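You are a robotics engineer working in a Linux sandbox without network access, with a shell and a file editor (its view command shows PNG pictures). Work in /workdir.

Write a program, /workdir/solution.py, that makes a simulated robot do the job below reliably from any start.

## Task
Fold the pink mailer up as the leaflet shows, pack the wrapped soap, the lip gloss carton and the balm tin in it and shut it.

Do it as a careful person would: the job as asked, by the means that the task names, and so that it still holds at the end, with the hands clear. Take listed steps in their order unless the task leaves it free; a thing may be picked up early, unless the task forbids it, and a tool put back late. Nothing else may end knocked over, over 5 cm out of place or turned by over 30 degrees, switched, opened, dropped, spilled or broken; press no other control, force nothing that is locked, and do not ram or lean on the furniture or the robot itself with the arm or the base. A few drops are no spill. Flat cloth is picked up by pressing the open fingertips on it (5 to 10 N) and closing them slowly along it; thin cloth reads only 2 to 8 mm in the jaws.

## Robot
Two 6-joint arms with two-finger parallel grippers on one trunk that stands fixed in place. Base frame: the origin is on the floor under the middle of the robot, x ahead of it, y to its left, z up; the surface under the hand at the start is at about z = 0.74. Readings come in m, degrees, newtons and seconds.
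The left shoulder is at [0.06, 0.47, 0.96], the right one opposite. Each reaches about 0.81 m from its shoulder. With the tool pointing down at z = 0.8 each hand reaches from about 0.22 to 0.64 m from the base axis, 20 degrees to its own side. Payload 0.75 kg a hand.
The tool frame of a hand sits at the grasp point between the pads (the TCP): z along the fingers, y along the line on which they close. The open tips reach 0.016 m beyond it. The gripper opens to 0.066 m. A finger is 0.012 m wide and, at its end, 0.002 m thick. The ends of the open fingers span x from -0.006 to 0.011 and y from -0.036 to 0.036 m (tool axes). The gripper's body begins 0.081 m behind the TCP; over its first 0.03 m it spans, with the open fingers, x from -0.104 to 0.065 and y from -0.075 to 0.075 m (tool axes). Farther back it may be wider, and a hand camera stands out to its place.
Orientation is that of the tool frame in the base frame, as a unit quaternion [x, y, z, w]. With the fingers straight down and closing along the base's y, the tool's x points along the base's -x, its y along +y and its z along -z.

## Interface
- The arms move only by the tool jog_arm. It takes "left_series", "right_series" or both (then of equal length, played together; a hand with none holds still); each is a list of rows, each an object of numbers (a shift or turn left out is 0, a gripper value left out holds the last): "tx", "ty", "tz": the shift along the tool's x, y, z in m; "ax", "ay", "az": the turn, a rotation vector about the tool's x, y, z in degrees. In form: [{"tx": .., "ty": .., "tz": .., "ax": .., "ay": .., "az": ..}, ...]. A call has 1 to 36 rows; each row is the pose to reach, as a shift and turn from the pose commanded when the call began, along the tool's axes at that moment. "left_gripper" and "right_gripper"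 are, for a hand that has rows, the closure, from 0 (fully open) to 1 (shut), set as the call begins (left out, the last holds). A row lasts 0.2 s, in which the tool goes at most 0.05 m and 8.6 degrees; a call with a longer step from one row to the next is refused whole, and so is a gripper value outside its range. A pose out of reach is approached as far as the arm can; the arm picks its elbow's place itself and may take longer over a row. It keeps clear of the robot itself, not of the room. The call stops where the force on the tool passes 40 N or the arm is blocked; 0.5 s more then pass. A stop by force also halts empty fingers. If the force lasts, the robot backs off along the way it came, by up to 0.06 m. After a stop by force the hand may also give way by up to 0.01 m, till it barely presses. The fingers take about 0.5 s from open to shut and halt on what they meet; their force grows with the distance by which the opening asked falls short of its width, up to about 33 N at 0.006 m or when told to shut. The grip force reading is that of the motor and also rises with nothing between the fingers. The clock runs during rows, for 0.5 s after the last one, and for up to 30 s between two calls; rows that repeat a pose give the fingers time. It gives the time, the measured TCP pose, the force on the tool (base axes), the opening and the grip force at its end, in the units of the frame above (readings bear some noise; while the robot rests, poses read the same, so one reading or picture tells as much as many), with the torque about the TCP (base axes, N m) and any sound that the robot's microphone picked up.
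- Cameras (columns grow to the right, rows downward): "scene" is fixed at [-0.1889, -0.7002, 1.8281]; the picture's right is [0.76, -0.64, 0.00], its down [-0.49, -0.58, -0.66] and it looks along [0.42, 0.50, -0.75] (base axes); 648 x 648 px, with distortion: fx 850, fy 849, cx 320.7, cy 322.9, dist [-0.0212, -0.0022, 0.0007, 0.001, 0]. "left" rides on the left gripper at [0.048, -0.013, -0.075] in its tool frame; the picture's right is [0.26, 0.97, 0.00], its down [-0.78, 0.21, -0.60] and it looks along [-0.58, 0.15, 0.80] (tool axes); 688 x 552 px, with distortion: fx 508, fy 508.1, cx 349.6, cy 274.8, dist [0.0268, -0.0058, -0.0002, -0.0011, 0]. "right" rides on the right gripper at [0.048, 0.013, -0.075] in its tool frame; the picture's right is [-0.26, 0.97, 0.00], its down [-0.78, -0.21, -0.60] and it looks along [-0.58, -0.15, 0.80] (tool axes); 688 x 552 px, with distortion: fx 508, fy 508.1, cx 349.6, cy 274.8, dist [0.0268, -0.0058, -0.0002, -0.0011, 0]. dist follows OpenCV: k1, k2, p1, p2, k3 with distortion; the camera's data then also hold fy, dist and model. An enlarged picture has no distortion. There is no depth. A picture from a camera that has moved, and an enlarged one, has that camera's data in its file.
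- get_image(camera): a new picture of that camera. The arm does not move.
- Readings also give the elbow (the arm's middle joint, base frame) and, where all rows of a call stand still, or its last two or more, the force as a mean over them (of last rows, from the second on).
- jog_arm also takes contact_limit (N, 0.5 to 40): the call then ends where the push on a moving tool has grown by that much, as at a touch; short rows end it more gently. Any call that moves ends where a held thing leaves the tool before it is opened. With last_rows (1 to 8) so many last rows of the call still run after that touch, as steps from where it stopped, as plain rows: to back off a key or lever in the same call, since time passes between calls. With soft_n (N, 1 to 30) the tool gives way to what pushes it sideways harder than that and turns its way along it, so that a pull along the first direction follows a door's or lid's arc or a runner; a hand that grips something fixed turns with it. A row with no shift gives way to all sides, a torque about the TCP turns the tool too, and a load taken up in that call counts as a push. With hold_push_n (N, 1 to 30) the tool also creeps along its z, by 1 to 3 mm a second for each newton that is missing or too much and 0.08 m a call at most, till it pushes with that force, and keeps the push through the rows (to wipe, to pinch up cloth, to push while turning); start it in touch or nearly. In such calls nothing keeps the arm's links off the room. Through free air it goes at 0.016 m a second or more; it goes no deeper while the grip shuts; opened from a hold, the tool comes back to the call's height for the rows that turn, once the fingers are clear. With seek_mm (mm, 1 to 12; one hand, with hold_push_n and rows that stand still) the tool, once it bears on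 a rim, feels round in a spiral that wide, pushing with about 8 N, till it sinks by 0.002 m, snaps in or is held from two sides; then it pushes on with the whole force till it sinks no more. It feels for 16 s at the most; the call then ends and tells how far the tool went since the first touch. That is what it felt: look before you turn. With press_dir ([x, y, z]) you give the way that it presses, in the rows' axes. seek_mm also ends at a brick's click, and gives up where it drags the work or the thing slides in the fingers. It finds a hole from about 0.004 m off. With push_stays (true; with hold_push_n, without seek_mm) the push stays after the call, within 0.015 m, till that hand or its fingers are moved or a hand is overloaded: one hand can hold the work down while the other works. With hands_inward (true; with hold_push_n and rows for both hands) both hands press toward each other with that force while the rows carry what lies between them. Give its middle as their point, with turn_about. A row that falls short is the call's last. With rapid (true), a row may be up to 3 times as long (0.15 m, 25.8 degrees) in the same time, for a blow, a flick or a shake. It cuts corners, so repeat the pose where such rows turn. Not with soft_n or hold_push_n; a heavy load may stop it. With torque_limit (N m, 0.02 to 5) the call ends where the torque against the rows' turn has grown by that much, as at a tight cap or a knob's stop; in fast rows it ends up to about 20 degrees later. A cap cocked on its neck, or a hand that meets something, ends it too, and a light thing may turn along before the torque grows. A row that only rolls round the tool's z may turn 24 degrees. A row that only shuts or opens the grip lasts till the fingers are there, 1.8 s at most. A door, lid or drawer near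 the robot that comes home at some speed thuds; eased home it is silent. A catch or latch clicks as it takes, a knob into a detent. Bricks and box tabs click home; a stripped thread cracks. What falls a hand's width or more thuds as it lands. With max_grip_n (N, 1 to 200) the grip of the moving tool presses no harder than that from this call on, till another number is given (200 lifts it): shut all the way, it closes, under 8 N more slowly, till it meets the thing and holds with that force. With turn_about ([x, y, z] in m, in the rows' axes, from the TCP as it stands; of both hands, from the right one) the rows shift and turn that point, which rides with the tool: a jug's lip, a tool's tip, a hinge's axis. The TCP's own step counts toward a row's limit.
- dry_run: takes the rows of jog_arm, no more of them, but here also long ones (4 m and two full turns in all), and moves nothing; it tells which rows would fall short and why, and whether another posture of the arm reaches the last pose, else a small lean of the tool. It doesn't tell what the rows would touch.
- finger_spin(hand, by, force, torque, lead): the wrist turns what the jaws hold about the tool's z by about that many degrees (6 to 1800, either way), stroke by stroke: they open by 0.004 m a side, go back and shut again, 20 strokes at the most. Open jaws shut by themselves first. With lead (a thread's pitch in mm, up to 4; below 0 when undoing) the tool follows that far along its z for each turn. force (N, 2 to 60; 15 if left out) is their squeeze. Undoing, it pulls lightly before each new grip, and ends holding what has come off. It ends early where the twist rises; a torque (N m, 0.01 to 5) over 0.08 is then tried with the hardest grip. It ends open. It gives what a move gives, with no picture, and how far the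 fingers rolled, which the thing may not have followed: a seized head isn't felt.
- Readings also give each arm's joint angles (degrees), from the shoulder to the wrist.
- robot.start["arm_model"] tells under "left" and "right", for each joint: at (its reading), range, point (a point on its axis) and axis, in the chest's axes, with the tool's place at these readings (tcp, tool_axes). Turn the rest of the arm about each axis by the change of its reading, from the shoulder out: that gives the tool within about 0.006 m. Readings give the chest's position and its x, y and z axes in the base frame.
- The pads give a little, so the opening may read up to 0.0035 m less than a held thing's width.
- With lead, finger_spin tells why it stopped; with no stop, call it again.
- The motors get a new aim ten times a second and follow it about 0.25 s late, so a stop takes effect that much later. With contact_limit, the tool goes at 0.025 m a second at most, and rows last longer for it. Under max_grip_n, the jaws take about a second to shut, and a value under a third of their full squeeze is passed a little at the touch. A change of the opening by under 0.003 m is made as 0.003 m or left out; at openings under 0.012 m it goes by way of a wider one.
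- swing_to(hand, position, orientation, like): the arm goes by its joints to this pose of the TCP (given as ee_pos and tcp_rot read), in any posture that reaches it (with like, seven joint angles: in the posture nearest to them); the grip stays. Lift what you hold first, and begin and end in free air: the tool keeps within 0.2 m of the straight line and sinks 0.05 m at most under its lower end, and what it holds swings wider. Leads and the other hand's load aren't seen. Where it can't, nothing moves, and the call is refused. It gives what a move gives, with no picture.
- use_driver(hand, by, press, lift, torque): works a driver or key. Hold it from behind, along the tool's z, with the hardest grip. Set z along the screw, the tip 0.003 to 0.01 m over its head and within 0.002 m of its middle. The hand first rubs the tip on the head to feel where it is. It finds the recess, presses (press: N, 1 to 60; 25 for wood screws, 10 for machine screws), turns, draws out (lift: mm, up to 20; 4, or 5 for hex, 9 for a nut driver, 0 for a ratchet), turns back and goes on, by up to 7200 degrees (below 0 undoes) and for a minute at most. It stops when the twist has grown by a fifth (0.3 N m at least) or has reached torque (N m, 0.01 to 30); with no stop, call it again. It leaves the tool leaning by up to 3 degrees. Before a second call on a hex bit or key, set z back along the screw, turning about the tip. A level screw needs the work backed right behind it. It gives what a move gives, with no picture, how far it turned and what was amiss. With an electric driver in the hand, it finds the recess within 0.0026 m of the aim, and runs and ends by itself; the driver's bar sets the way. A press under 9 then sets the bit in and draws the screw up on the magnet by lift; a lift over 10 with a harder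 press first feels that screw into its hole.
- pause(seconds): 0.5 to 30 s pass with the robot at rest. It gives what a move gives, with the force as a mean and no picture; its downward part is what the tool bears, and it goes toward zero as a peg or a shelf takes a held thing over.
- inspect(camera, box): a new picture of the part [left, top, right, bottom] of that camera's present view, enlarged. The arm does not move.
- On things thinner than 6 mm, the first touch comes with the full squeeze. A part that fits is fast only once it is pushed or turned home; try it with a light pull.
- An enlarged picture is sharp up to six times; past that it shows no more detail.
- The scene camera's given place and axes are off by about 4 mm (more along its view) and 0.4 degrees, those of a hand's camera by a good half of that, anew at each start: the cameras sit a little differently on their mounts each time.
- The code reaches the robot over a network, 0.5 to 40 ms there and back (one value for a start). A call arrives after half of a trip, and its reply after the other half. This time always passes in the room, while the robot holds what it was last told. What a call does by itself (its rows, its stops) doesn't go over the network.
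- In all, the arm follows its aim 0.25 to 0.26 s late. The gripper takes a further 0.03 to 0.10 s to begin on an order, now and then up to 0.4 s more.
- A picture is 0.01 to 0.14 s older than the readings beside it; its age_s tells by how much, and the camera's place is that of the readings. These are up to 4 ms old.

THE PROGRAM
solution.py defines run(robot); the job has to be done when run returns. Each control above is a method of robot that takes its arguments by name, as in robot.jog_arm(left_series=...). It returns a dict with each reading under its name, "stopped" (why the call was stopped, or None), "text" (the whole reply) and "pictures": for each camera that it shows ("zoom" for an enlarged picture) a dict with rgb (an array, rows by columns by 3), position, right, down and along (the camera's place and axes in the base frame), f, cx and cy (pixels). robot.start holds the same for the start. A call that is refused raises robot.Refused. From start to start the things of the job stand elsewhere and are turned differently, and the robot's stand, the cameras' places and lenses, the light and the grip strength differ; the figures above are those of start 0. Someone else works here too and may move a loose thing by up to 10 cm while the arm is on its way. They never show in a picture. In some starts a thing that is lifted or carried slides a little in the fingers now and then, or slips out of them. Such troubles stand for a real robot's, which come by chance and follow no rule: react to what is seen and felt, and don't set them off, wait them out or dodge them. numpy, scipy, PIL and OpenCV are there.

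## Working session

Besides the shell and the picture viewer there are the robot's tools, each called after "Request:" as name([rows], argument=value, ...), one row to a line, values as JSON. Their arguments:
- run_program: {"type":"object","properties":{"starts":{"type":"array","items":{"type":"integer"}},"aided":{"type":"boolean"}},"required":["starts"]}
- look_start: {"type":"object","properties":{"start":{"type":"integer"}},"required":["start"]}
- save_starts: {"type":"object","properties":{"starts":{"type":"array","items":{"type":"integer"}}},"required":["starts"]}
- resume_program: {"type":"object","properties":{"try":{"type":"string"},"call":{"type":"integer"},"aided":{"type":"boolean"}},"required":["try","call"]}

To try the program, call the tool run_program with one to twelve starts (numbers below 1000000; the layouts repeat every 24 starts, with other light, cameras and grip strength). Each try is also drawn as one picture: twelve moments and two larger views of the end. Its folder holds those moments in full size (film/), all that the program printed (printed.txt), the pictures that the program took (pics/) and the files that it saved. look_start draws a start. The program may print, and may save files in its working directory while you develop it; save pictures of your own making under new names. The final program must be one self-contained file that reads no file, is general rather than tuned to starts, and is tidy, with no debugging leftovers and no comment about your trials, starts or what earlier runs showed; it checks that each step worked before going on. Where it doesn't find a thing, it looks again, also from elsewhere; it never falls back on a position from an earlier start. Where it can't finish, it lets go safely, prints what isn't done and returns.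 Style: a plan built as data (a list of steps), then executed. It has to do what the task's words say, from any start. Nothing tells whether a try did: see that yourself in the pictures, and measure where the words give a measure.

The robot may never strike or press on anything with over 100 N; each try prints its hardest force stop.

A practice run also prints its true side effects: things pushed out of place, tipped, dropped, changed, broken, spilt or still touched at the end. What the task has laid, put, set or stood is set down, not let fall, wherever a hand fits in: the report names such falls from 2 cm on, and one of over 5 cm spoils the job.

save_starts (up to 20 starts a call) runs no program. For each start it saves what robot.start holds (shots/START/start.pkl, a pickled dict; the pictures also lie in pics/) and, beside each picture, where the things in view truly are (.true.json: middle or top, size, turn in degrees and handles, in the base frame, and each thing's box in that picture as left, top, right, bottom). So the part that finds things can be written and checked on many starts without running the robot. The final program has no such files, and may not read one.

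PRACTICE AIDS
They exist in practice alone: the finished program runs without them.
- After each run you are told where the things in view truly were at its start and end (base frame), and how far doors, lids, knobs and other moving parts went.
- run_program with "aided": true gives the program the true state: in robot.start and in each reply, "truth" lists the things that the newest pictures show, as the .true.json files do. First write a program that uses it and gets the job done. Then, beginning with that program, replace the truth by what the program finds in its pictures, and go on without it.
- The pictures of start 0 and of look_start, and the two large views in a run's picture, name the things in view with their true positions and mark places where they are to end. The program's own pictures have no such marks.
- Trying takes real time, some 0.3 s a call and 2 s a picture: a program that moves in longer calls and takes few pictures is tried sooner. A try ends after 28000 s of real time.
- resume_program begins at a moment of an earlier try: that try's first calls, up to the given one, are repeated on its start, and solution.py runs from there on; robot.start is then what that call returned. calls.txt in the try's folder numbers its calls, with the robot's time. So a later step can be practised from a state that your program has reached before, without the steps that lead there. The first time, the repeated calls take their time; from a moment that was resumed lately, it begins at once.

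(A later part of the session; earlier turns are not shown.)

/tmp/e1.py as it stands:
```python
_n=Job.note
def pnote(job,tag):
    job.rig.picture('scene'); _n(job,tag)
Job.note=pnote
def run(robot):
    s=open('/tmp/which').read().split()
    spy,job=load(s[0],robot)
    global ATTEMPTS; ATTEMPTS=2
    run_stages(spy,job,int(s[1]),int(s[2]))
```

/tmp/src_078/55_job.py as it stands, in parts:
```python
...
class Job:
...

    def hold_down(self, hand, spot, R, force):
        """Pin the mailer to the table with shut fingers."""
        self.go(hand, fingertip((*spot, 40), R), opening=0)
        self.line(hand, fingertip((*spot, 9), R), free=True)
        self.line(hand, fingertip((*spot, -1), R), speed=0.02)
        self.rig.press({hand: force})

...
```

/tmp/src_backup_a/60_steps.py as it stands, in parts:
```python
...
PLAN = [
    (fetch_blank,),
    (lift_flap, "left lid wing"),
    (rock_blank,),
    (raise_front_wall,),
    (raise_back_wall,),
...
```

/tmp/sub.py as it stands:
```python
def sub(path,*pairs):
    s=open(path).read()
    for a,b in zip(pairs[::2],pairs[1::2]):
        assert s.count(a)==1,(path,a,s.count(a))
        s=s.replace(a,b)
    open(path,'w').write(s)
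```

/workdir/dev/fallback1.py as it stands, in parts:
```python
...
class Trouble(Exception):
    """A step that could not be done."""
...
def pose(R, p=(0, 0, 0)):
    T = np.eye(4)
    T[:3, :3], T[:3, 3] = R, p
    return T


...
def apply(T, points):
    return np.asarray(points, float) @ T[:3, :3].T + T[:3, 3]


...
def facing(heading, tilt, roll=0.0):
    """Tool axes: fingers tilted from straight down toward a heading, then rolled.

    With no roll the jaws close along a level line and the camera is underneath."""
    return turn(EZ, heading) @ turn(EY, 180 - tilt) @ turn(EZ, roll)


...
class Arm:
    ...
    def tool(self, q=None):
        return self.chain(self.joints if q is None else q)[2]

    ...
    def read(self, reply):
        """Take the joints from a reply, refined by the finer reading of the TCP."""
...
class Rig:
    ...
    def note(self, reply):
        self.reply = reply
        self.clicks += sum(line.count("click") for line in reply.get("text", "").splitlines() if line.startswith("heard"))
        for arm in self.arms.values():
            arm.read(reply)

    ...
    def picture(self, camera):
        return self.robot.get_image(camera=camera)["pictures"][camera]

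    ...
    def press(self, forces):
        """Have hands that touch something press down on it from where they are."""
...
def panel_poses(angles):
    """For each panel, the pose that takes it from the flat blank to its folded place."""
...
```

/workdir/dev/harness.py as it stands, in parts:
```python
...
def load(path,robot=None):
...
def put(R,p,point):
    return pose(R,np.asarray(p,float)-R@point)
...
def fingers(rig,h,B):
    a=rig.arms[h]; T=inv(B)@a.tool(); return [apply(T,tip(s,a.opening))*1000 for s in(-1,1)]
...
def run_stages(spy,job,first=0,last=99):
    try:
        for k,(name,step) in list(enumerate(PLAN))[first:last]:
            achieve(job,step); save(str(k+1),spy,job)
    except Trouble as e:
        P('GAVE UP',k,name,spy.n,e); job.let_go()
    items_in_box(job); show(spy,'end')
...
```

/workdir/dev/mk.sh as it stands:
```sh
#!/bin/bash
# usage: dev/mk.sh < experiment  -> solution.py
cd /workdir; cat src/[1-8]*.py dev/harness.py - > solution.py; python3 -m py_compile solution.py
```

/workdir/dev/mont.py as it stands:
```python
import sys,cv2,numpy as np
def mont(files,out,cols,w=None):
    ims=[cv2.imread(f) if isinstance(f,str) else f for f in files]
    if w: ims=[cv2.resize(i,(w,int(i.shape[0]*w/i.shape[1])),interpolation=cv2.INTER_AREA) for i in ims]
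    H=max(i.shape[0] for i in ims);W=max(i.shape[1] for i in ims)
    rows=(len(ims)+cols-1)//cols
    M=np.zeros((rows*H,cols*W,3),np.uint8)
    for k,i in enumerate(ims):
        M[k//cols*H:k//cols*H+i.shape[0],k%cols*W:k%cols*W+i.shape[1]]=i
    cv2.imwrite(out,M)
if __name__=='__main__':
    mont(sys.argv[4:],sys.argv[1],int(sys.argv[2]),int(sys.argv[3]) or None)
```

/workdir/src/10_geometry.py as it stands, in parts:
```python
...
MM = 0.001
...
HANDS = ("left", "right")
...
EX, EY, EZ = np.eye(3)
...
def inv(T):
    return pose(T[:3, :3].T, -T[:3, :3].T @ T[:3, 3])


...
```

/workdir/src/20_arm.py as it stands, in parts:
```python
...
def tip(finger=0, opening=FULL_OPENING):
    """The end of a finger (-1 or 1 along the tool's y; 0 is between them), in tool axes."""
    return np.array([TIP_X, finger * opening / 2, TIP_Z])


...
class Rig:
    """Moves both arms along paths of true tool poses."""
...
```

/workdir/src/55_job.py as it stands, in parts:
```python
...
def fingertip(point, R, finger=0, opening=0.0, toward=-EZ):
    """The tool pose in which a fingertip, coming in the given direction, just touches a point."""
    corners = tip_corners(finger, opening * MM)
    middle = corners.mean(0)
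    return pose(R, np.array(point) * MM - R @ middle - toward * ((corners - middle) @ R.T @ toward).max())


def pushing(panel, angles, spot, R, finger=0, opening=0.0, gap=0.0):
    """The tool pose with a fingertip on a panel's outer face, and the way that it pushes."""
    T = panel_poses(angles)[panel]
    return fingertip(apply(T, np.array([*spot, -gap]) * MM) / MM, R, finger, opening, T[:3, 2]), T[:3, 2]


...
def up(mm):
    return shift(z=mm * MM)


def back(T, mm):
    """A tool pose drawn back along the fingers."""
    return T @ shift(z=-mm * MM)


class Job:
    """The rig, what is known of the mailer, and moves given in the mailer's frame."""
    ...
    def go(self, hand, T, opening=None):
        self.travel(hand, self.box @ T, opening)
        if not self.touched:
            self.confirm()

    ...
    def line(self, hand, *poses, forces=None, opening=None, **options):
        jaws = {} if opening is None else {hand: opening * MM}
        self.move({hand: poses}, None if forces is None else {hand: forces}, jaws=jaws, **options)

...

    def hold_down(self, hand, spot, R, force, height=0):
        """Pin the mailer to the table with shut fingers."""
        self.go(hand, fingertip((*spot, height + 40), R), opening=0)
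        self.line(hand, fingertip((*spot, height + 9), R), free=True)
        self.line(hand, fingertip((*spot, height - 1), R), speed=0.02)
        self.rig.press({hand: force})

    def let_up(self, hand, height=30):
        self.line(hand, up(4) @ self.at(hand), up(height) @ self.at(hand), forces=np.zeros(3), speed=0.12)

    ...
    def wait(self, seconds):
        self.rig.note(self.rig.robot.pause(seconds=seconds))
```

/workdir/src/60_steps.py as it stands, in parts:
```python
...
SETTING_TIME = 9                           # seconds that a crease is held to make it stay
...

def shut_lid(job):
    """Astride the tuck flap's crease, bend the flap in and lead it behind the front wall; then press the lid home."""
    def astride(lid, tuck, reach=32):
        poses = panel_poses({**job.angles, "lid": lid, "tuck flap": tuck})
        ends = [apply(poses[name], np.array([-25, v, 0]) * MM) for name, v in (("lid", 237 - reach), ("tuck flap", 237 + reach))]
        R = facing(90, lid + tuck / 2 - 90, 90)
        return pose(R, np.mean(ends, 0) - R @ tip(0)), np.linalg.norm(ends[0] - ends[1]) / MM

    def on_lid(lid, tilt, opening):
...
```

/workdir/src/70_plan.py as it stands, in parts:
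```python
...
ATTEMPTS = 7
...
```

Request:
resume_program(try="086_start23", call=419, aided=true)

```text
start 23: the program ran to its end; ended at 1198 s after 63 calls; force stops 0; side effects: none; picture: runs/088_start23/film.png
truly, at the start (base frame, m): pink mailer middle [0.301, 0.061, 0.741], turned -92.0 degrees; wrapped soap middle [0.335, -0.257, 0.755], turned 99.0 degrees; pink mailer inside top [0.305, 0.061, 0.743], turned -92.0 degrees; lip gloss carton middle [0.419, -0.244, 0.755], turned 99.0 degrees; balm tin middle [0.498, -0.231, 0.754], turned 99.0 degrees; pink mailer front wall middle [0.211, 0.063, 0.741], turned to 0.0 degrees (shut 90.0, open 0.0); project board middle [0.419, -0.244, 0.743], turned 99.0 degrees; pink mailer back wall middle [0.392, 0.058, 0.741], turned to -0.0 degrees (shut 90.0, open 0.0); pink mailer left outer wall middle [0.305, 0.186, 0.741], turned to -0.0 degrees (shut 90.0, open 0.0); pink mailer right inner wall middle [0.296, -0.133, 0.741], turned to 0.0 degrees (shut 90.0, open 0.0); pink mailer left front ear middle [0.216, 0.179, 0.741], turned to -0.0 degrees (shut 90.0, open 0.0); pink mailer right outer wall middle [0.298, -0.064, 0.741], turned to -0.0 degrees (shut 90.0, open 0.0); pink mailer right front ear middle [0.209, -0.053, 0.741], turned to -0.0 degrees (shut 90.0, open 0.0); pink mailer left back ear middle [0.394, 0.174, 0.741], turned to 0.0 degrees (shut 90.0, open 0.0); pink mailer left wall top middle [0.306, 0.22, 0.741], turned to 0.0 degrees (shut 90.0, open 0.0); pink mailer right wall top middle [0.297, -0.099, 0.741], turned to 0.0 degrees (shut 90.0, open 0.0)
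truly, at the end (base frame, m): pink mailer lid middle [0.241, -0.553, 0.803], turned to 90.8 degrees (shut 90.0, open 0.0); pink mailer left wall top middle [0.236, -0.463, 0.805], turned to 80.8 degrees (shut 90.0, open 0.0); pink mailer left lid wing middle [0.237, -0.47, 0.779], turned to 88.7 degrees (shut 90.0, open 0.0); pink mailer left inner wall middle [0.236, -0.466, 0.775], turned to 98.8 degrees (shut 90.0, open 0.0); pink mailer back wall middle [0.299, -0.55, 0.773], turned to 90.9 degrees (shut 90.0, open 0.0); pink mailer left outer wall middle [0.236, -0.459, 0.773], turned to 89.6 degrees (shut 90.0, open 0.0); pink mailer right wall top middle [0.245, -0.643, 0.805], turned to 85.0 degrees (shut 90.0, open 0.0); pink mailer front wall middle [0.181, -0.556, 0.773], turned to 89.4 degrees (shut 90.0, open 0.0); pink mailer right lid wing middle [0.245, -0.631, 0.78], turned to 97.8 degrees (shut 90.0, open 0.0); pink mailer right inner wall middle [0.245, -0.639, 0.774], turned to 94.3 degrees (shut 90.0, open 0.0); pink mailer right outer wall middle [0.245, -0.646, 0.773], turned to 89.6 degrees (shut 90.0, open 0.0); pink mailer right front ear middle [0.212, -0.644, 0.772], turned to 89.5 degrees (shut 90.0, open 0.0); project board middle [0.419, -0.244, 0.743], turned 99.0 degrees; tray middle [0.506, -0.75, 0.757], turned -90.0 degrees
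truly, parts that move: pink mailer front wall turns from 90 (shut) to 0 (open) degrees: 0 at the start, 0 to 139 on the way, 89.4 at the end; pink mailer back wall turns from 90 (shut) to 0 (open) degrees: -0 at the start, -0 to 145.6 on the way, 90.9 at the end; pink mailer left outer wall turns from 90 (shut) to 0 (open) degrees: -0 at the start, -0 to 90.4 on the way, 89.6 at the end; pink mailer right inner wall turns from 90 (shut) to 0 (open) degrees: 0 at the start, 0 to 110.4 on the way, 94.3 at the end; pink mailer left front ear turns from 90 (shut) to 0 (open) degrees: -0 at the start, -6.3 to 154.4 on the way, 89.5 at the end; pink mailer right outer wall turns from 90 (shut) to 0 (open) degrees: -0 at the start, -0.1 to 90.4 on the way, 89.6 at the end; pink mailer right front ear turns from 90 (shut) to 0 (open) degrees: -0 at the start, -6.3 to 141.4 on the way, 89.5 at the end; pink mailer left back ear turns from 90 (shut) to 0 (open) degrees: 0 at the start, -22.6 to 145.2 on the way, 89.5 at the end
#431 LOOK 0.90 1s at(350,99,-27) err(-0,-0,0.5) rock 0/0 bw=94/90 l=-5/1 liw=90/99 lwto=90/80 tuf=61/58
#432 crease_tuck done l:m[ 0  2 -3] op30 r:m[ 0 -1 -0] op66 box(-1,-1,0,z0,t0) bw=90 lbe=90 lfe=90 liw=99 llwi=91 low=90 lwto=80 rlwi=98 tuf=58
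#438 held l:m[-1  1 -3] op30 r:m[-0  2 -1] op0 box(-1,-1,0,z0,t0) fw=90 rbe=90 riw=99 row=90 rwto=80
STOP 444 stopped in row 4 (left hand): the held thing left the tool; the commanded pose is now the 
#452 in l:m[-2 -3 -1] op33 r:m[-0  2 -1] op0 box(-1,-1,0,z0,t0) l=74 tuf=106
#471 LOOK 0.00 34s at(102,101,-67) err(203,-630,-59.7) rock 0/0 l=90/91 liw=90/99 lwto=90/81 riw=90/94 rwto=90/85 tuf=90/89
Trouble: the mailer could not be made out.
#472 TROUBLE the mailer could not be made out l:m[-1  0  1] op66 r:m[-0  0 -1] op66  l=91 llwi=89
#480 LOOK 0.00 35s at(105,110,-75) l=120 tuf=90
Trouble: the mailer could not be made out.
#481 TROUBLE the mailer could not be made out l:m[-1  1  1] op66 r:m[ 1 -0 -1] op66  
GAVE UP 12 shut the lid 481 a step failed again and again
#482 end None bw=91 l=91 liw=99 llwi=89 low=90 lwto=81
```

View /workdir/runs/088_start23/film.png

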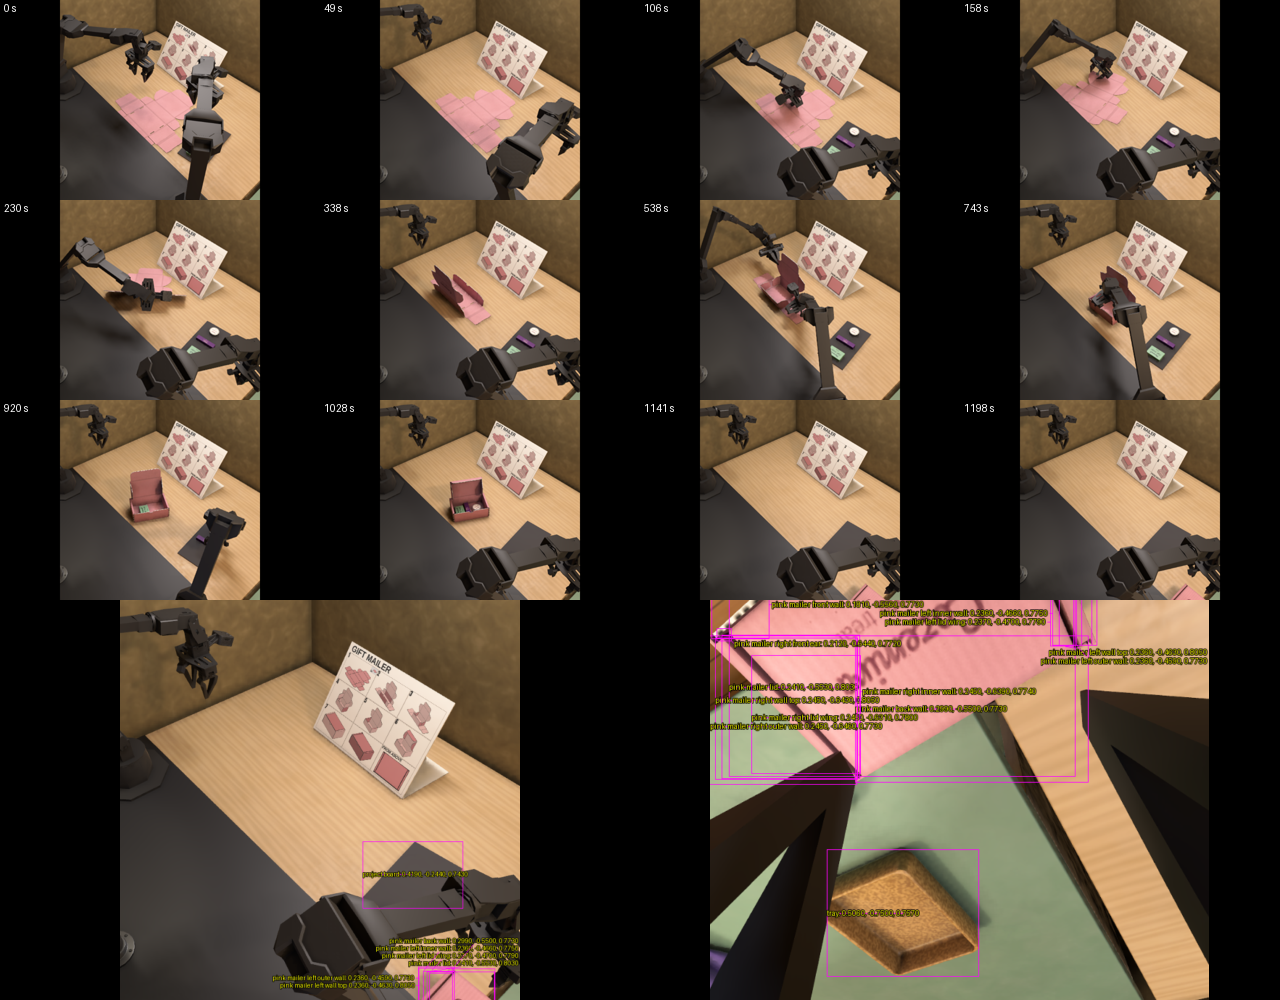

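```bash
cd /workdir; ls runs/088_start23/pics | grep png; cat runs/088_start23/log.txt | cut -c1-300 | tail -22; tail -52 runs/088_start23/calls.txt | head -40 | tr '\n' ';'
```

```text
471_zoom.png
473_zoom.png
484_zoom.png
485_scene.png
487_zoom.png
491_scene.png
505_scene.png
517_zoom.png
518_zoom.png
520_left.png
524_right.png
526_scene.png
527_zoom.png
528_zoom.png
530_left.png
533_right.png
535_scene.png
536_scene.png
#431 LOOK 0.90 1s at(350,99,-27) err(-0,-0,0.5) rock 0/0 bw=94/90 l=-5/1 liw=90/99 lwto=90/80 tuf=61/58
#432 crease_tuck done l:m[ 0  2 -3] op30 r:m[ 0 -1 -0] op66 box(-1,-1,0,z0,t0) bw=90 lbe=90 lfe=90 liw=99 llwi=91 low=90 lwto=80 rlwi=98 tuf=58
#438 held l:m[-1  1 -3] op30 r:m[-0  2 -1] op0 box(-1,-1,0,z0,t0) fw=90 rbe=90 riw=99 row=90 rwto=80
STOP 444 stopped in row 4 (left hand): the held thing left the tool; the commanded pose is now the 
#452 in l:m[-2 -3 -1] op33 r:m[-0  2 -1] op0 box(-1,-1,0,z0,t0) l=74 tuf=106
#471 LOOK 0.00 34s at(102,101,-67) err(203,-630,-59.7) rock 0/0 l=90/91 liw=90/99 lwto=90/81 riw=90/94 rwto=90/85 tuf=90/89
#472 TROUBLE the mailer could not be made out l:m[-1  0  1] op66 r:m[-0  0 -1] op66  l=91 llwi=89
#480 LOOK 0.00 35s at(105,110,-75) l=120 tuf=90
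#481 TROUBLE the mailer could not be made out l:m[-1  1  1] op66 r:m[ 1 -0 -1] op66  
GAVE UP 12 shut the lid 481 a step failed again and again
#482 end None bw=91 l=91 liw=99 llwi=89 low=90 lwto=81
431 1026.5 s inspect;432 1027.5 s get_image;433 1033.1 s jog_arm;434 1033.2 s inspect;435 1034.5 s jog_arm;436 1035.6 s jog_arm;437 1037.2 s jog_arm;438 1037.2 s get_image;439 1040.8 s jog_arm;440 1042.4 s jog_arm;441 1043.9 s jog_arm;442 1045.0 s jog_arm;443 1046.4 s jog_arm;444 1048.2 s jog_arm;445 1048.9 s swing_to;446 1049.7 s swing_to;447 1050.4 s jog_arm;448 1052.0 s jog_arm;449 1053.3 s jog_arm;450 1054.5 s jog_arm;451 1055.6 s jog_arm;452 1055.7 s get_image;453 1056.8 s jog_arm;454 1058.0 s jog_arm;455 1058.9 s jog_arm;456 1059.9 s jog_arm;457 1060.8 s jog_arm;458 1062.4 s jog_arm;459 1071.9 s pause;460 1073.1 s jog_arm;461 1074.2 s jog_arm;462 1079.0 s jog_arm;463 1084.4 s jog_arm;464 1084.4 s inspect;465 1092.8 s inspect;466 1106.0 s jog_arm;467 1106.0 s get_image;468 1111.1 s jog_arm;469 1126.0 s jog_arm;470 1126.0 s get_image;
```

```bash
cd /workdir; python3 - <<'EOF'
import cv2,numpy as np
ims=[cv2.resize(cv2.imread(f'runs/088_start23/pics/{n}_scene.png')[180:500,120:440],None,fx=2,fy=2,interpolation=cv2.INTER_CUBIC) for n in (491,505)]
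cv2.imwrite('/tmp/m.png',np.hstack(ims))
EOF
ls runs/088_start23/film; grep -n "NOTE" runs/088_start23/log.txt | cut -c1-300 | tail
```

```text
00_0s.png
01_49s.png
02_106s.png
03_158s.png
04_230s.png
05_338s.png
06_538s.png
07_743s.png
08_920s.png
09_1028s.png
10_1141s.png
11_1198s.png
```

View /tmp/m.png

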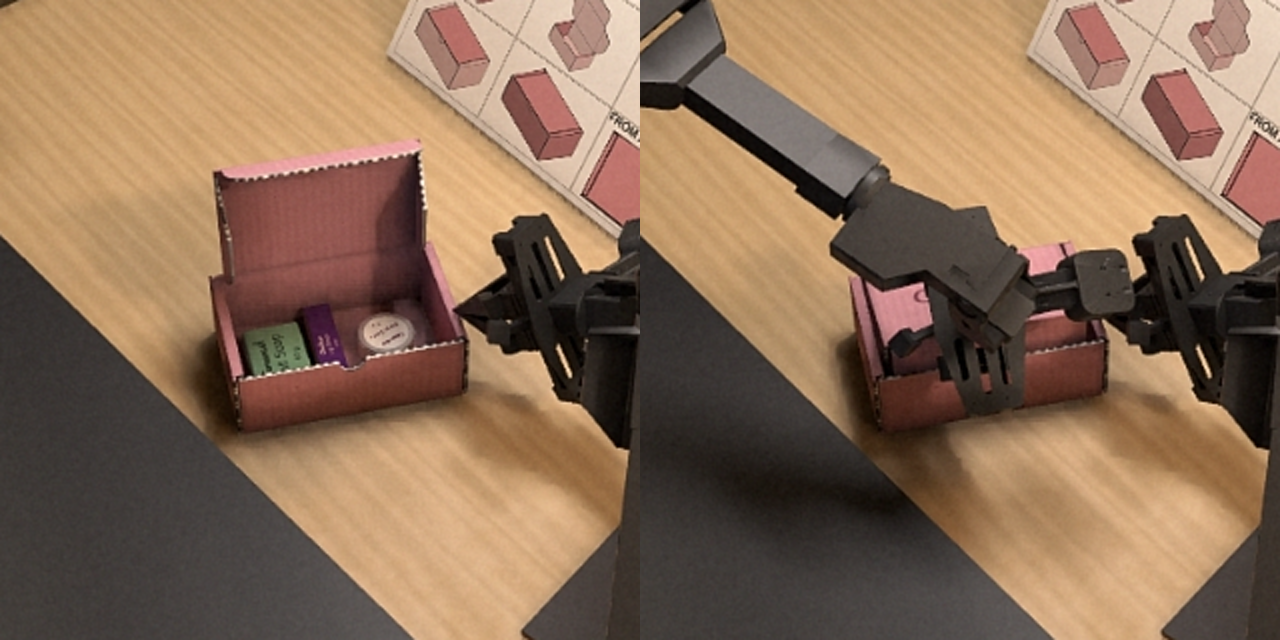

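```bash
cd /workdir; python3 dev/mont.py /tmp/m.png 4 400 runs/088_start23/pics/{517_zoom,518_zoom,524_right,526_scene}.png; cat runs/088_start23/printed.txt | tail -20 | cut -c1-300
```

```text
#431 LOOK 0.90 1s at(350,99,-27) err(-0,-0,0.5) rock 0/0 bw=94/90 l=-5/1 liw=90/99 lwto=90/80 tuf=61/58
#432 crease_tuck done l:m[ 0  2 -3] op30 r:m[ 0 -1 -0] op66 box(-1,-1,0,z0,t0) bw=90 lbe=90 lfe=90 liw=99 llwi=91 low=90 lwto=80 rlwi=98 tuf=58
#438 held l:m[-1  1 -3] op30 r:m[-0  2 -1] op0 box(-1,-1,0,z0,t0) fw=90 rbe=90 riw=99 row=90 rwto=80
STOP 444 stopped in row 4 (left hand): the held thing left the tool; the commanded pose is now the 
#452 in l:m[-2 -3 -1] op33 r:m[-0  2 -1] op0 box(-1,-1,0,z0,t0) l=74 tuf=106
#471 LOOK 0.00 34s at(102,101,-67) err(203,-630,-59.7) rock 0/0 l=90/91 liw=90/99 lwto=90/81 riw=90/94 rwto=90/85 tuf=90/89
Trouble: the mailer could not be made out.
#472 TROUBLE the mailer could not be made out l:m[-1  0  1] op66 r:m[-0  0 -1] op66  l=91 llwi=89
#480 LOOK 0.00 35s at(105,110,-75) l=120 tuf=90
Trouble: the mailer could not be made out.
#481 TROUBLE the mailer could not be made out l:m[-1  1  1] op66 r:m[ 1 -0 -1] op66  
GAVE UP 12 shut the lid 481 a step failed again and again
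#482 end None bw=91 l=91 liw=99 llwi=89 low=90 lwto=81
```

View /tmp/m.png

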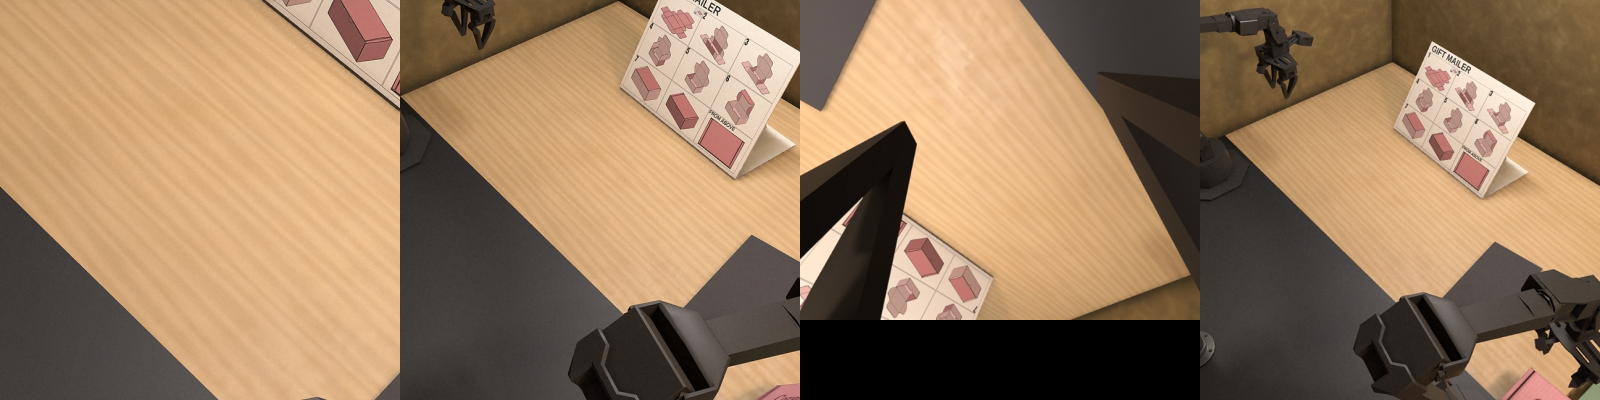

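```bash
cd /workdir; cat > /tmp/e2.py <<'EOF'
_n=Job.note; _s=Rig.send; ON=[False]
def pnote(job,tag):
    job.rig.picture('scene'); _n(job,tag)
    if tag=='in': ON[0]=job
Job.note=pnote
def send(rig,orders,jaws,**o):
    r=_s(rig,orders,jaws,**o)
    if ON[0]:
        rig.picture('scene'); _n(ON[0],f"sent {list(orders)} {[ (inv(ON[0].box)@rig.arms[h].tool())[:3,3]*1000 for h in HANDS]} {rig.reply['right_ft_force']}")
    return r
Rig.send=send
def run(robot):
    s=open('/tmp/which').read().split()
    spy,job=load(s[0],robot)
    global ATTEMPTS; ATTEMPTS=1
    look=Job.look
    def stop(job):
        if ON[0]: raise Trouble('stop')
        look(job)
    Job.look=stop
    run_stages(spy,job,int(s[1]),int(s[2]))
EOF
dev/mk.sh < /tmp/e2.py
```

```text
(no output)
```

Request:
resume_program(try="086_start23", call=419, aided=true)

```text
start 23: the program ran to its end; ended at 1085 s after 56 calls; force stops 0; side effects: none; picture: runs/089_start23/film.png
truly, at the start (base frame, m): pink mailer middle [0.301, 0.061, 0.741], turned -92.0 degrees; wrapped soap middle [0.335, -0.257, 0.755], turned 99.0 degrees; pink mailer inside top [0.305, 0.061, 0.743], turned -92.0 degrees; lip gloss carton middle [0.419, -0.244, 0.755], turned 99.0 degrees; balm tin middle [0.498, -0.231, 0.754], turned 99.0 degrees; pink mailer front wall middle [0.211, 0.063, 0.741], turned to 0.0 degrees (shut 90.0, open 0.0); project board middle [0.419, -0.244, 0.743], turned 99.0 degrees; pink mailer back wall middle [0.392, 0.058, 0.741], turned to -0.0 degrees (shut 90.0, open 0.0); pink mailer left outer wall middle [0.305, 0.186, 0.741], turned to -0.0 degrees (shut 90.0, open 0.0); pink mailer right inner wall middle [0.296, -0.133, 0.741], turned to 0.0 degrees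 (shut 90.0, open 0.0); pink mailer left front ear middle [0.216, 0.179, 0.741], turned to -0.0 degrees (shut 90.0, open 0.0); pink mailer right outer wall middle [0.298, -0.064, 0.741], turned to -0.0 degrees (shut 90.0, open 0.0); pink mailer right front ear middle [0.209, -0.053, 0.741], turned to -0.0 degrees (shut 90.0, open 0.0); pink mailer left back ear middle [0.394, 0.174, 0.741], turned to 0.0 degrees (shut 90.0, open 0.0); pink mailer left wall top middle [0.306, 0.22, 0.741], turned to 0.0 degrees (shut 90.0, open 0.0); pink mailer right wall top middle [0.297, -0.099, 0.741], turned to 0.0 degrees (shut 90.0, open 0.0)
truly, at the end (base frame, m): pink mailer middle [0.256, -0.534, 0.741], turned -80.0 degrees; wrapped soap middle [0.265, -0.474, 0.752], turned 10.0 degrees; lip gloss carton middle [0.261, -0.511, 0.752], turned 10.0 degrees; balm tin middle [0.289, -0.545, 0.751], turned 160.0 degrees; pink mailer lid middle [0.256, -0.534, 0.803], turned to 90.9 degrees (shut 90.0, open 0.0); pink mailer left wall top middle [0.24, -0.445, 0.805], turned to 81.0 degrees (shut 90.0, open 0.0); pink mailer right wall top middle [0.271, -0.623, 0.805], turned to 79.4 degrees (shut 90.0, open 0.0); pink mailer left lid wing middle [0.242, -0.453, 0.779], turned to 88.6 degrees (shut 90.0, open 0.0); pink mailer back wall middle [0.313, -0.524, 0.773], turned to 91.0 degrees (shut 90.0, open 0.0); pink mailer tuck flap middle [0.2, -0.544, 0.773], turned to 88.7 degrees (shut 90.0, open 0.0); pink mailer front wall middle [0.197, -0.544, 0.773], turned to 89.3 degrees (shut 90.0, open 0.0); pink mailer left inner wall middle [0.241, -0.449, 0.775], turned to 98.7 degrees (shut 90.0, open 0.0); pink mailer right lid wing middle [0.27, -0.612, 0.779], turned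 to 97.8 degrees (shut 90.0, open 0.0); pink mailer left outer wall middle [0.239, -0.442, 0.773], turned to 89.6 degrees (shut 90.0, open 0.0); pink mailer left front ear middle [0.207, -0.451, 0.772], turned to 89.5 degrees (shut 90.0, open 0.0); pink mailer right inner wall middle [0.271, -0.619, 0.775], turned to 99.8 degrees (shut 90.0, open 0.0)
truly, parts that move: pink mailer front wall turns from 90 (shut) to 0 (open) degrees: 0 at the start, 0 to 89.7 on the way, 89.3 at the end; pink mailer back wall turns from 90 (shut) to 0 (open) degrees: -0 at the start, -0 to 91.2 on the way, 91 at the end; pink mailer left outer wall turns from 90 (shut) to 0 (open) degrees: -0 at the start, -0 to 89.6 on the way, 89.6 at the end; pink mailer right inner wall turns from 90 (shut) to 0 (open) degrees: 0 at the start, 0 to 99.8 on the way, 99.8 at the end; pink mailer left front ear turns from 90 (shut) to 0 (open) degrees: -0 at the start, -0 to 89.5 on the way, 89.5 at the end; pink mailer right outer wall turns from 90 (shut) to 0 (open) degrees: -0 at the start, -0 to 89.7 on the way, 89.6 at the end; pink mailer right front ear turns from 90 (shut) to 0 (open) degrees: -0 at the start, -0 to -0 on the way, -0 at the end; pink mailer left back ear turns from 90 (shut) to 0 (open) degrees: 0 at the start, 0 to 0 on the way, 0 at the end
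#431 LOOK 0.92 1s at(351,101,-28) err(-0,-0,0.7) rock 0/0 bw=94/90 l=-4/1 liw=90/99 lwto=90/80 tuf=60/57
#432 crease_tuck done l:m[-0  1 -2] op30 r:m[ 0 -1 -0] op66 box(-0,-1,1,z0,t0) bw=90 lfe=90 liw=99 llwi=91 low=90 lwto=80 rlwi=98 tuf=57
#438 held l:m[-1  1 -3] op30 r:m[-1  2 -1] op0 box(-0,-1,1,z0,t0) fw=90 riw=99 row=90 rwto=80
STOP 444 stopped in row 4 (left hand): the held thing left the tool; the commanded pose is now the 
#452 in l:m[-2 -3 -0] op33 r:m[-1  2 -1] op0 box(-0,-1,1,z0,t0) l=74 tuf=106
#454 sent ['left'] [array([-21.8, -52.2,  92.9]), array([103.8, -35.5,  73.8])] [2.2, 2.9, 13.9] l:m[-0 -1  0] op44 r:m[-1  2 -2] op0 box(-0,-1,1,z0,t0) tuf=102
#456 sent ['left'] [array([-21.8, -58.2,  92.7]), array([103.8, -35.6,  73.8])] [1.9, 3.4, 14.3] l:m[-0 -0  0] op58 r:m[-1  2 -1] op0 box(-0,-1,1,z0,t0) l=76
#458 sent ['left'] [array([-22.2, -60.9,  90.2]), array([103.9, -35.6,  73.8])] [1.8, 2.2, 13.3] l:m[-0  1 -0] op66 r:m[-1  2 -1] op0 box(-0,-1,1,z0,t0) l=81 tuf=98
#460 sent ['left'] [array([-22.1, -60.6,  85. ]), array([103.9, -35.7,  73.8])] [2.3, 3.3, 14.1] l:m[-0  1  0] op66 r:m[-1  2 -1] op0 box(-0,-1,1,z0,t0) l=86 tuf=93
#462 sent ['left'] [array([-22.1, -60.3,  78.2]), array([103.9, -35.7,  73.7])] [1.4, 3.4, 13.4] l:m[-0  1  2] op66 r:m[-1  2 -2] op0 box(-0,-1,1,z0,t0) l=91 tuf=88
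#464 sent ['left'] [array([-22.1, -60.3,  78.2]), array([103.9, -35.7,  73.7])] [2.4, 4.1, 13.9] l:m[-0  1  0] op66 r:m[-1  2 -2] op0 box(-0,-1,1,z0,t0) 
#467 sent ['left'] [array([-22.3, -60.8, 110.4]), array([103.9, -35.7,  73.7])] [-0.1, 1.3, 14.8] l:m[-0  1  2] op66 r:m[-1  2 -2] op0 box(-0,-1,1,z0,t0) 
#469 sent ['right'] [array([-21.8, -61. , 111.6]), array([102.9, -37.5, 102.8])] [13.3, 11.5, -9.9] l:m[-0  0  3] op66 r:m[-2 -0 -2] op0 box(9,-6,1,z16,t8) 
#471 sent ['left'] [array([-197.8,  313.9,  261.3]), array([103.1, -38.5, 103.6])] [9.9, 9.2, -9.2] l:m[0 1 1] op66 r:m[-2 -1 -2] op0 box(9,-7,1,z17,t9) 
#473 sent ['right'] [array([-198.8,  313.3,  260.8]), array([ 201.3, -597.4,  220.4])] [11.6, -2.6, 0.7] l:m[-1  0  0] op66 r:m[ 1 -0 -0] op0 box(209,-607,-52,z0,t0) llwi=89 rwto=79
Trouble: stop.
#474 TROUBLE stop l:m[-1  0  0] op66 r:m[ 1 -0 -0] op0 box(209,-607,-52,z0,t0) 
GAVE UP 12 shut the lid 474 a step failed again and again
soap [-58.  20.  12.] 90 0
carton [-22.   9.  12.] 90 0
tin [17. 31. 11.] -120 0
#475 end ([0.256, -0.534, 0.741], -80.0, 0) bw=91 fw=89 l=91 lfe=90 liw=99 llwi=89 low=90 lwto=81 rlwi=98 rwto=79 tuf=89
```

```bash
cd /workdir; cat > /tmp/ed.py <<'EOF'
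exec(open('/tmp/sub.py').read())
sub('src/55_job.py',
'''    def hold_down(self, hand, spot, R, force, height=0):
        """Pin the mailer to the table with shut fingers."""
        self.go(hand, fingertip((*spot, height + 40), R), opening=0)
        self.line(hand, fingertip((*spot, height + 9), R), free=True)
        self.line(hand, fingertip((*spot, height - 1), R), speed=0.02)
''','''    def hold_down(self, hand, spot, R, force):
        """Pin the mailer to the table with shut fingers."""
        self.go(hand, fingertip((*spot, 40), R), opening=0)
        self.line(hand, fingertip((*spot, 9), R), free=True)
        self.line(hand, fingertip((*spot, -1), R), speed=0.02)
''')
s=open('src/60_steps.py').read()
s=s[:s.index('def shut_lid(job):')]+'''def astride_tuck(job, lid, tuck, on_tuck, on_lid):
    """The tool pose and the opening with fingertips on the tuck flap and the lid, so far from their crease."""
    poses = panel_poses({**job.angles, "lid": lid, "tuck flap": tuck})
    front, rear = (apply(poses[name], (0, v * MM, 0)) for name, v in (("tuck flap", 237 + on_tuck), ("lid", 237 - on_lid)))
    R = facing(90, np.degrees(np.arctan2(*(rear - front)[:0:-1])), 90)
    return pose(R, (front + rear) / 2 - R @ tip(0)), np.linalg.norm(rear - front) / MM


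def lead_tuck_in(job):
    """Bend the tuck flap in and lead it behind the front wall.

    The rear finger presses low on the lid, where its push offsets the front finger's, so that the mailer stays put."""
    def follow(*ways):
        for way in ways:
            T, opening = astride_tuck(job, *way)
            job.line("left", T, opening=opening - 3, forces=-2 * EZ, speed=0.03)
            job.note(way)
    T, opening = astride_tuck(job, job.angles["lid"], job.angles["tuck flap"], 32, 32)
    job.go("left", back(T, 40), opening=opening)
    job.line("left", T)
    follow((2, 78, 32, 32), (6, 92, 34, 34), (12, 105, 37, 40), (18, 118, 40, 52), (24, 122, 42, 68))
    job.wait(SETTING_TIME)
    follow((36, 120, 42, 68), (48, 120, 42, 68), (58, 120, 42, 68), (65, 118, 39, 66))
    job.note("in")


def shut_lid(job):
    pushes = [(68, 13, 176), (72, 5, 190), (78, 0, 200), (84, 0, 205), (90, 0, 205)]

    def on_lid(lid, tilt, v):
        R = facing(90, tilt, 90)
        return pushing("lid", {**job.angles, "lid": lid}, (0, v), R, int(np.sign(R[1, 1])), 66)
    if job.angles["lid"] < 64 or job.angles["tuck flap"] < 75:
        lead_tuck_in(job)
    else:
        pushes = pushes[2:]
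        job.go("left", up(45) @ on_lid(*pushes[0])[0], opening=66)
    for push in pushes:
        T, way = on_lid(*push)
        job.line("left", T, opening=66, forces=way * 5, speed=0.04)
        job.note(push)
    job.rig.press({"left": 12})
    job.wait(SETTING_TIME)
    job.let_up("left")
    job.angles.update({"lid": 90, "tuck flap": 90})
'''
open('src/60_steps.py','w').write(s)
EOF
python3 /tmp/ed.py;  dev/mk.sh < /tmp/e1.py
```

```text
(no output)
```

Request:
resume_program(try="086_start23", call=419, aided=true)

```text
start 23: the program ran to its end; ended at 1105 s after 56 calls; force stops 0; side effects: none; picture: runs/090_start23/film.png
truly, at the start (base frame, m): pink mailer middle [0.301, 0.061, 0.741], turned -92.0 degrees; wrapped soap middle [0.335, -0.257, 0.755], turned 99.0 degrees; pink mailer inside top [0.305, 0.061, 0.743], turned -92.0 degrees; lip gloss carton middle [0.419, -0.244, 0.755], turned 99.0 degrees; balm tin middle [0.498, -0.231, 0.754], turned 99.0 degrees; pink mailer front wall middle [0.211, 0.063, 0.741], turned to 0.0 degrees (shut 90.0, open 0.0); project board middle [0.419, -0.244, 0.743], turned 99.0 degrees; pink mailer back wall middle [0.392, 0.058, 0.741], turned to -0.0 degrees (shut 90.0, open 0.0); pink mailer left outer wall middle [0.305, 0.186, 0.741], turned to -0.0 degrees (shut 90.0, open 0.0); pink mailer right inner wall middle [0.296, -0.133, 0.741], turned to 0.0 degrees (shut 90.0, open 0.0); pink mailer left front ear middle [0.216, 0.179, 0.741], turned to -0.0 degrees (shut 90.0, open 0.0); pink mailer right outer wall middle [0.298, -0.064, 0.741], turned to -0.0 degrees (shut 90.0, open 0.0); pink mailer right front ear middle [0.209, -0.053, 0.741], turned to -0.0 degrees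 (shut 90.0, open 0.0); pink mailer left back ear middle [0.394, 0.174, 0.741], turned to 0.0 degrees (shut 90.0, open 0.0); pink mailer left wall top middle [0.306, 0.22, 0.741], turned to 0.0 degrees (shut 90.0, open 0.0); pink mailer right wall top middle [0.297, -0.099, 0.741], turned to 0.0 degrees (shut 90.0, open 0.0)
truly, at the end (base frame, m): pink mailer middle [0.341, 0.074, 0.741], turned -28.0 degrees; project board middle [0.419, -0.243, 0.743], turned 99.0 degrees; tray middle [0.506, -0.75, 0.757], turned -90.0 degrees; pink mailer left wall top middle [0.261, 0.116, 0.805], turned to 80.3 degrees (shut 90.0, open 0.0); pink mailer back wall middle [0.368, 0.125, 0.773], turned to 91.2 degrees (shut 90.0, open 0.0); pink mailer left lid wing middle [0.269, 0.112, 0.779], turned to 91.1 degrees (shut 90.0, open 0.0); pink mailer left outer wall middle [0.258, 0.117, 0.773], turned to 89.6 degrees (shut 90.0, open 0.0); pink mailer left inner wall middle [0.265, 0.114, 0.775], turned to 99.0 degrees (shut 90.0, open 0.0); pink mailer lid middle [0.341, 0.074, 0.802], turned to 91.1 degrees (shut 90.0, open 0.0)
truly, parts that move: pink mailer front wall turns from 90 (shut) to 0 (open) degrees: 0 at the start, 0 to 89.7 on the way, 89.2 at the end; pink mailer back wall turns from 90 (shut) to 0 (open) degrees: -0 at the start, -0 to 91.2 on the way, 91.2 at the end; pink mailer left outer wall turns from 90 (shut) to 0 (open) degrees: -0 at the start, -0 to 89.6 on the way, 89.6 at the end; pink mailer right inner wall turns from 90 (shut) to 0 (open) degrees: 0 at the start, 0 to 99.1 on the way, 99.1 at the end; pink mailer left front ear turns from 90 (shut) to 0 (open) degrees: -0 at the start, -0 to 89.5 on the way, 89.5 at the end; pink mailer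 right outer wall turns from 90 (shut) to 0 (open) degrees: -0 at the start, -0 to 89.6 on the way, 89.6 at the end; pink mailer right front ear turns from 90 (shut) to 0 (open) degrees: -0 at the start, -0 to -0 on the way, -0 at the end; pink mailer left back ear turns from 90 (shut) to 0 (open) degrees: 0 at the start, 0 to 0 on the way, 0 at the end
#431 LOOK 0.91 1s at(351,101,-27) err(-1,-1,0.5) rock 0/0 bw=94/90 l=-5/1 liw=90/99 lwto=90/80 tuf=60/58
#432 crease_tuck done l:m[-0  1 -2] op30 r:m[ 0 -1  0] op66 box(-1,-0,1,z0,t0) bw=90 lfe=90 liw=99 llwi=91 low=90 lwto=80 rlwi=98 tuf=58
#437 (2, 78, 32, 32) l:m[-1 -0  3] op49 r:m[ 0 -1  0] op66 box(-1,-0,1,z0,t0) fw=90 l=10 riw=99 row=90 rwto=80 tuf=66
#439 (6, 92, 34, 34) l:m[-1 -0  5] op46 r:m[ 0 -1  0] op66 box(-1,-0,1,z0,t0) l=14 tuf=78
#441 (12, 105, 37, 40) l:m[-1 -4  5] op46 r:m[ 0 -1  0] op66 box(-1,-0,1,z0,t0) l=22 tuf=91
#443 (18, 118, 40, 52) l:m[-1 -7  6] op47 r:m[ 0 -1  0] op66 box(-1,-0,1,z0,t0) l=30 tuf=105
#445 (24, 122, 42, 68) l:m[-1 -4  6] op58 r:m[ 0 -1  0] op66 box(-1,-0,1,z0,t0) tuf=112
#448 (36, 120, 42, 68) l:m[-1 -3  3] op58 r:m[ 0 -1  1] op66 box(-1,-0,1,z0,t0) l=44 tuf=115
#450 (48, 120, 42, 68) l:m[-1 -3  3] op58 r:m[ 0 -1  1] op66 box(-0,0,1,z0,t0) l=54
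#452 (58, 120, 42, 68) l:m[-1 -4  3] op58 r:m[ 0 -1  1] op66 box(-0,0,1,z0,t0) l=64
#454 (65, 118, 39, 66) l:m[-0 -3  3] op58 r:m[ 0 -1  1] op66 box(-1,1,1,z0,t0) l=69 tuf=111
#455 in l:m[-0 -3  3] op58 r:m[ 0 -1  1] op66 box(-1,1,1,z0,t0) 
#457 (68, 13, 176) l:m[-0 -1  4] op66 r:m[ 0 -1  1] op66 box(-0,-4,1,z0,t0) tuf=104
#459 (72, 5, 190) l:m[-0 -2  4] op66 r:m[ 0 -1  1] op66 box(1,-19,-0,z0,t0) 
#461 (78, 0, 200) l:m[ 1 -0  4] op66 r:m[ 0 -1  1] op66 box(2,-27,-0,z0,t0) l=74 tuf=101
#463 (84, 0, 205) l:m[-0  1  1] op66 r:m[ 0 -1  1] op66 box(2,-28,-0,z0,t0) l=86 tuf=94
#465 (90, 0, 205) l:m[0 0 4] op66 r:m[ 0 -1  1] op66 box(2,-29,-0,z0,t0) l=91 tuf=88
#473 LOOK 0.79 HAND 19s at(340,74,-28) err(0,-0,0.2) rock 0/0 l=90/91 liw=90/99 lwto=90/80
#474 shut_lid done l:m[-2  0 -2] op66 r:m[ 0 -1  1] op66 box(-0,-0,0,z0,t0) 
#475 end ([0.341, 0.074, 0.741], -28.0, 0) bw=91 l=91 liw=99 llwi=91 low=90 lwto=80
```

```bash
cd /workdir; cat > /tmp/ed.py <<'EOF'
exec(open('/tmp/sub.py').read())
sub('src/60_steps.py',
'''    pushes = [(68, 13, 176), (72, 5, 190), (78, 0, 200), (84, 0, 205), (90, 0, 205)]

    def on_lid(lid, tilt, v):
        R = facing(90, tilt, 90)
        return pushing("lid", {**job.angles, "lid": lid}, (0, v), R, int(np.sign(R[1, 1])), 66)
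''','''    def on_lid(lid, tilt):
        R = facing(90, tilt, 90)
        return pushing("lid", {**job.angles, "lid": lid}, (0, 176), R, int(np.sign(R[1, 1])), 66)
    pushes = [(68, 10), (72, 0), (80, -10), (90, -10)]
''',
'''        for way in ways:
            T, opening = astride_tuck(job, *way)
''','''        for lid, *way in ways:
            T, opening = astride_tuck(job, max(lid, min(job.angles["lid"], 48)), *way)
''',"job.note(way)","job.note((lid, way))")
EOF
python3 /tmp/ed.py; cat > /tmp/e3.py <<'EOF'
_n=Job.note
def pnote(job,tag):
    job.rig.picture('scene'); _n(job,tag)
Job.note=pnote
def run(robot):
    s=open('/tmp/which').read().split()
    spy,job=load(s[0],robot)
    global ATTEMPTS; ATTEMPTS=2
    job.watched=PLAN[int(s[1])][1].watched
    job.look()
    run_stages(spy,job,int(s[1]),int(s[2]))
EOF
echo "086_start23/ck_13.pkl 12 13" > /tmp/which; grep "CK 13" runs/086_start23/log.txt; dev/mk.sh < /tmp/e3.py
```

```text
CK 13 452
```

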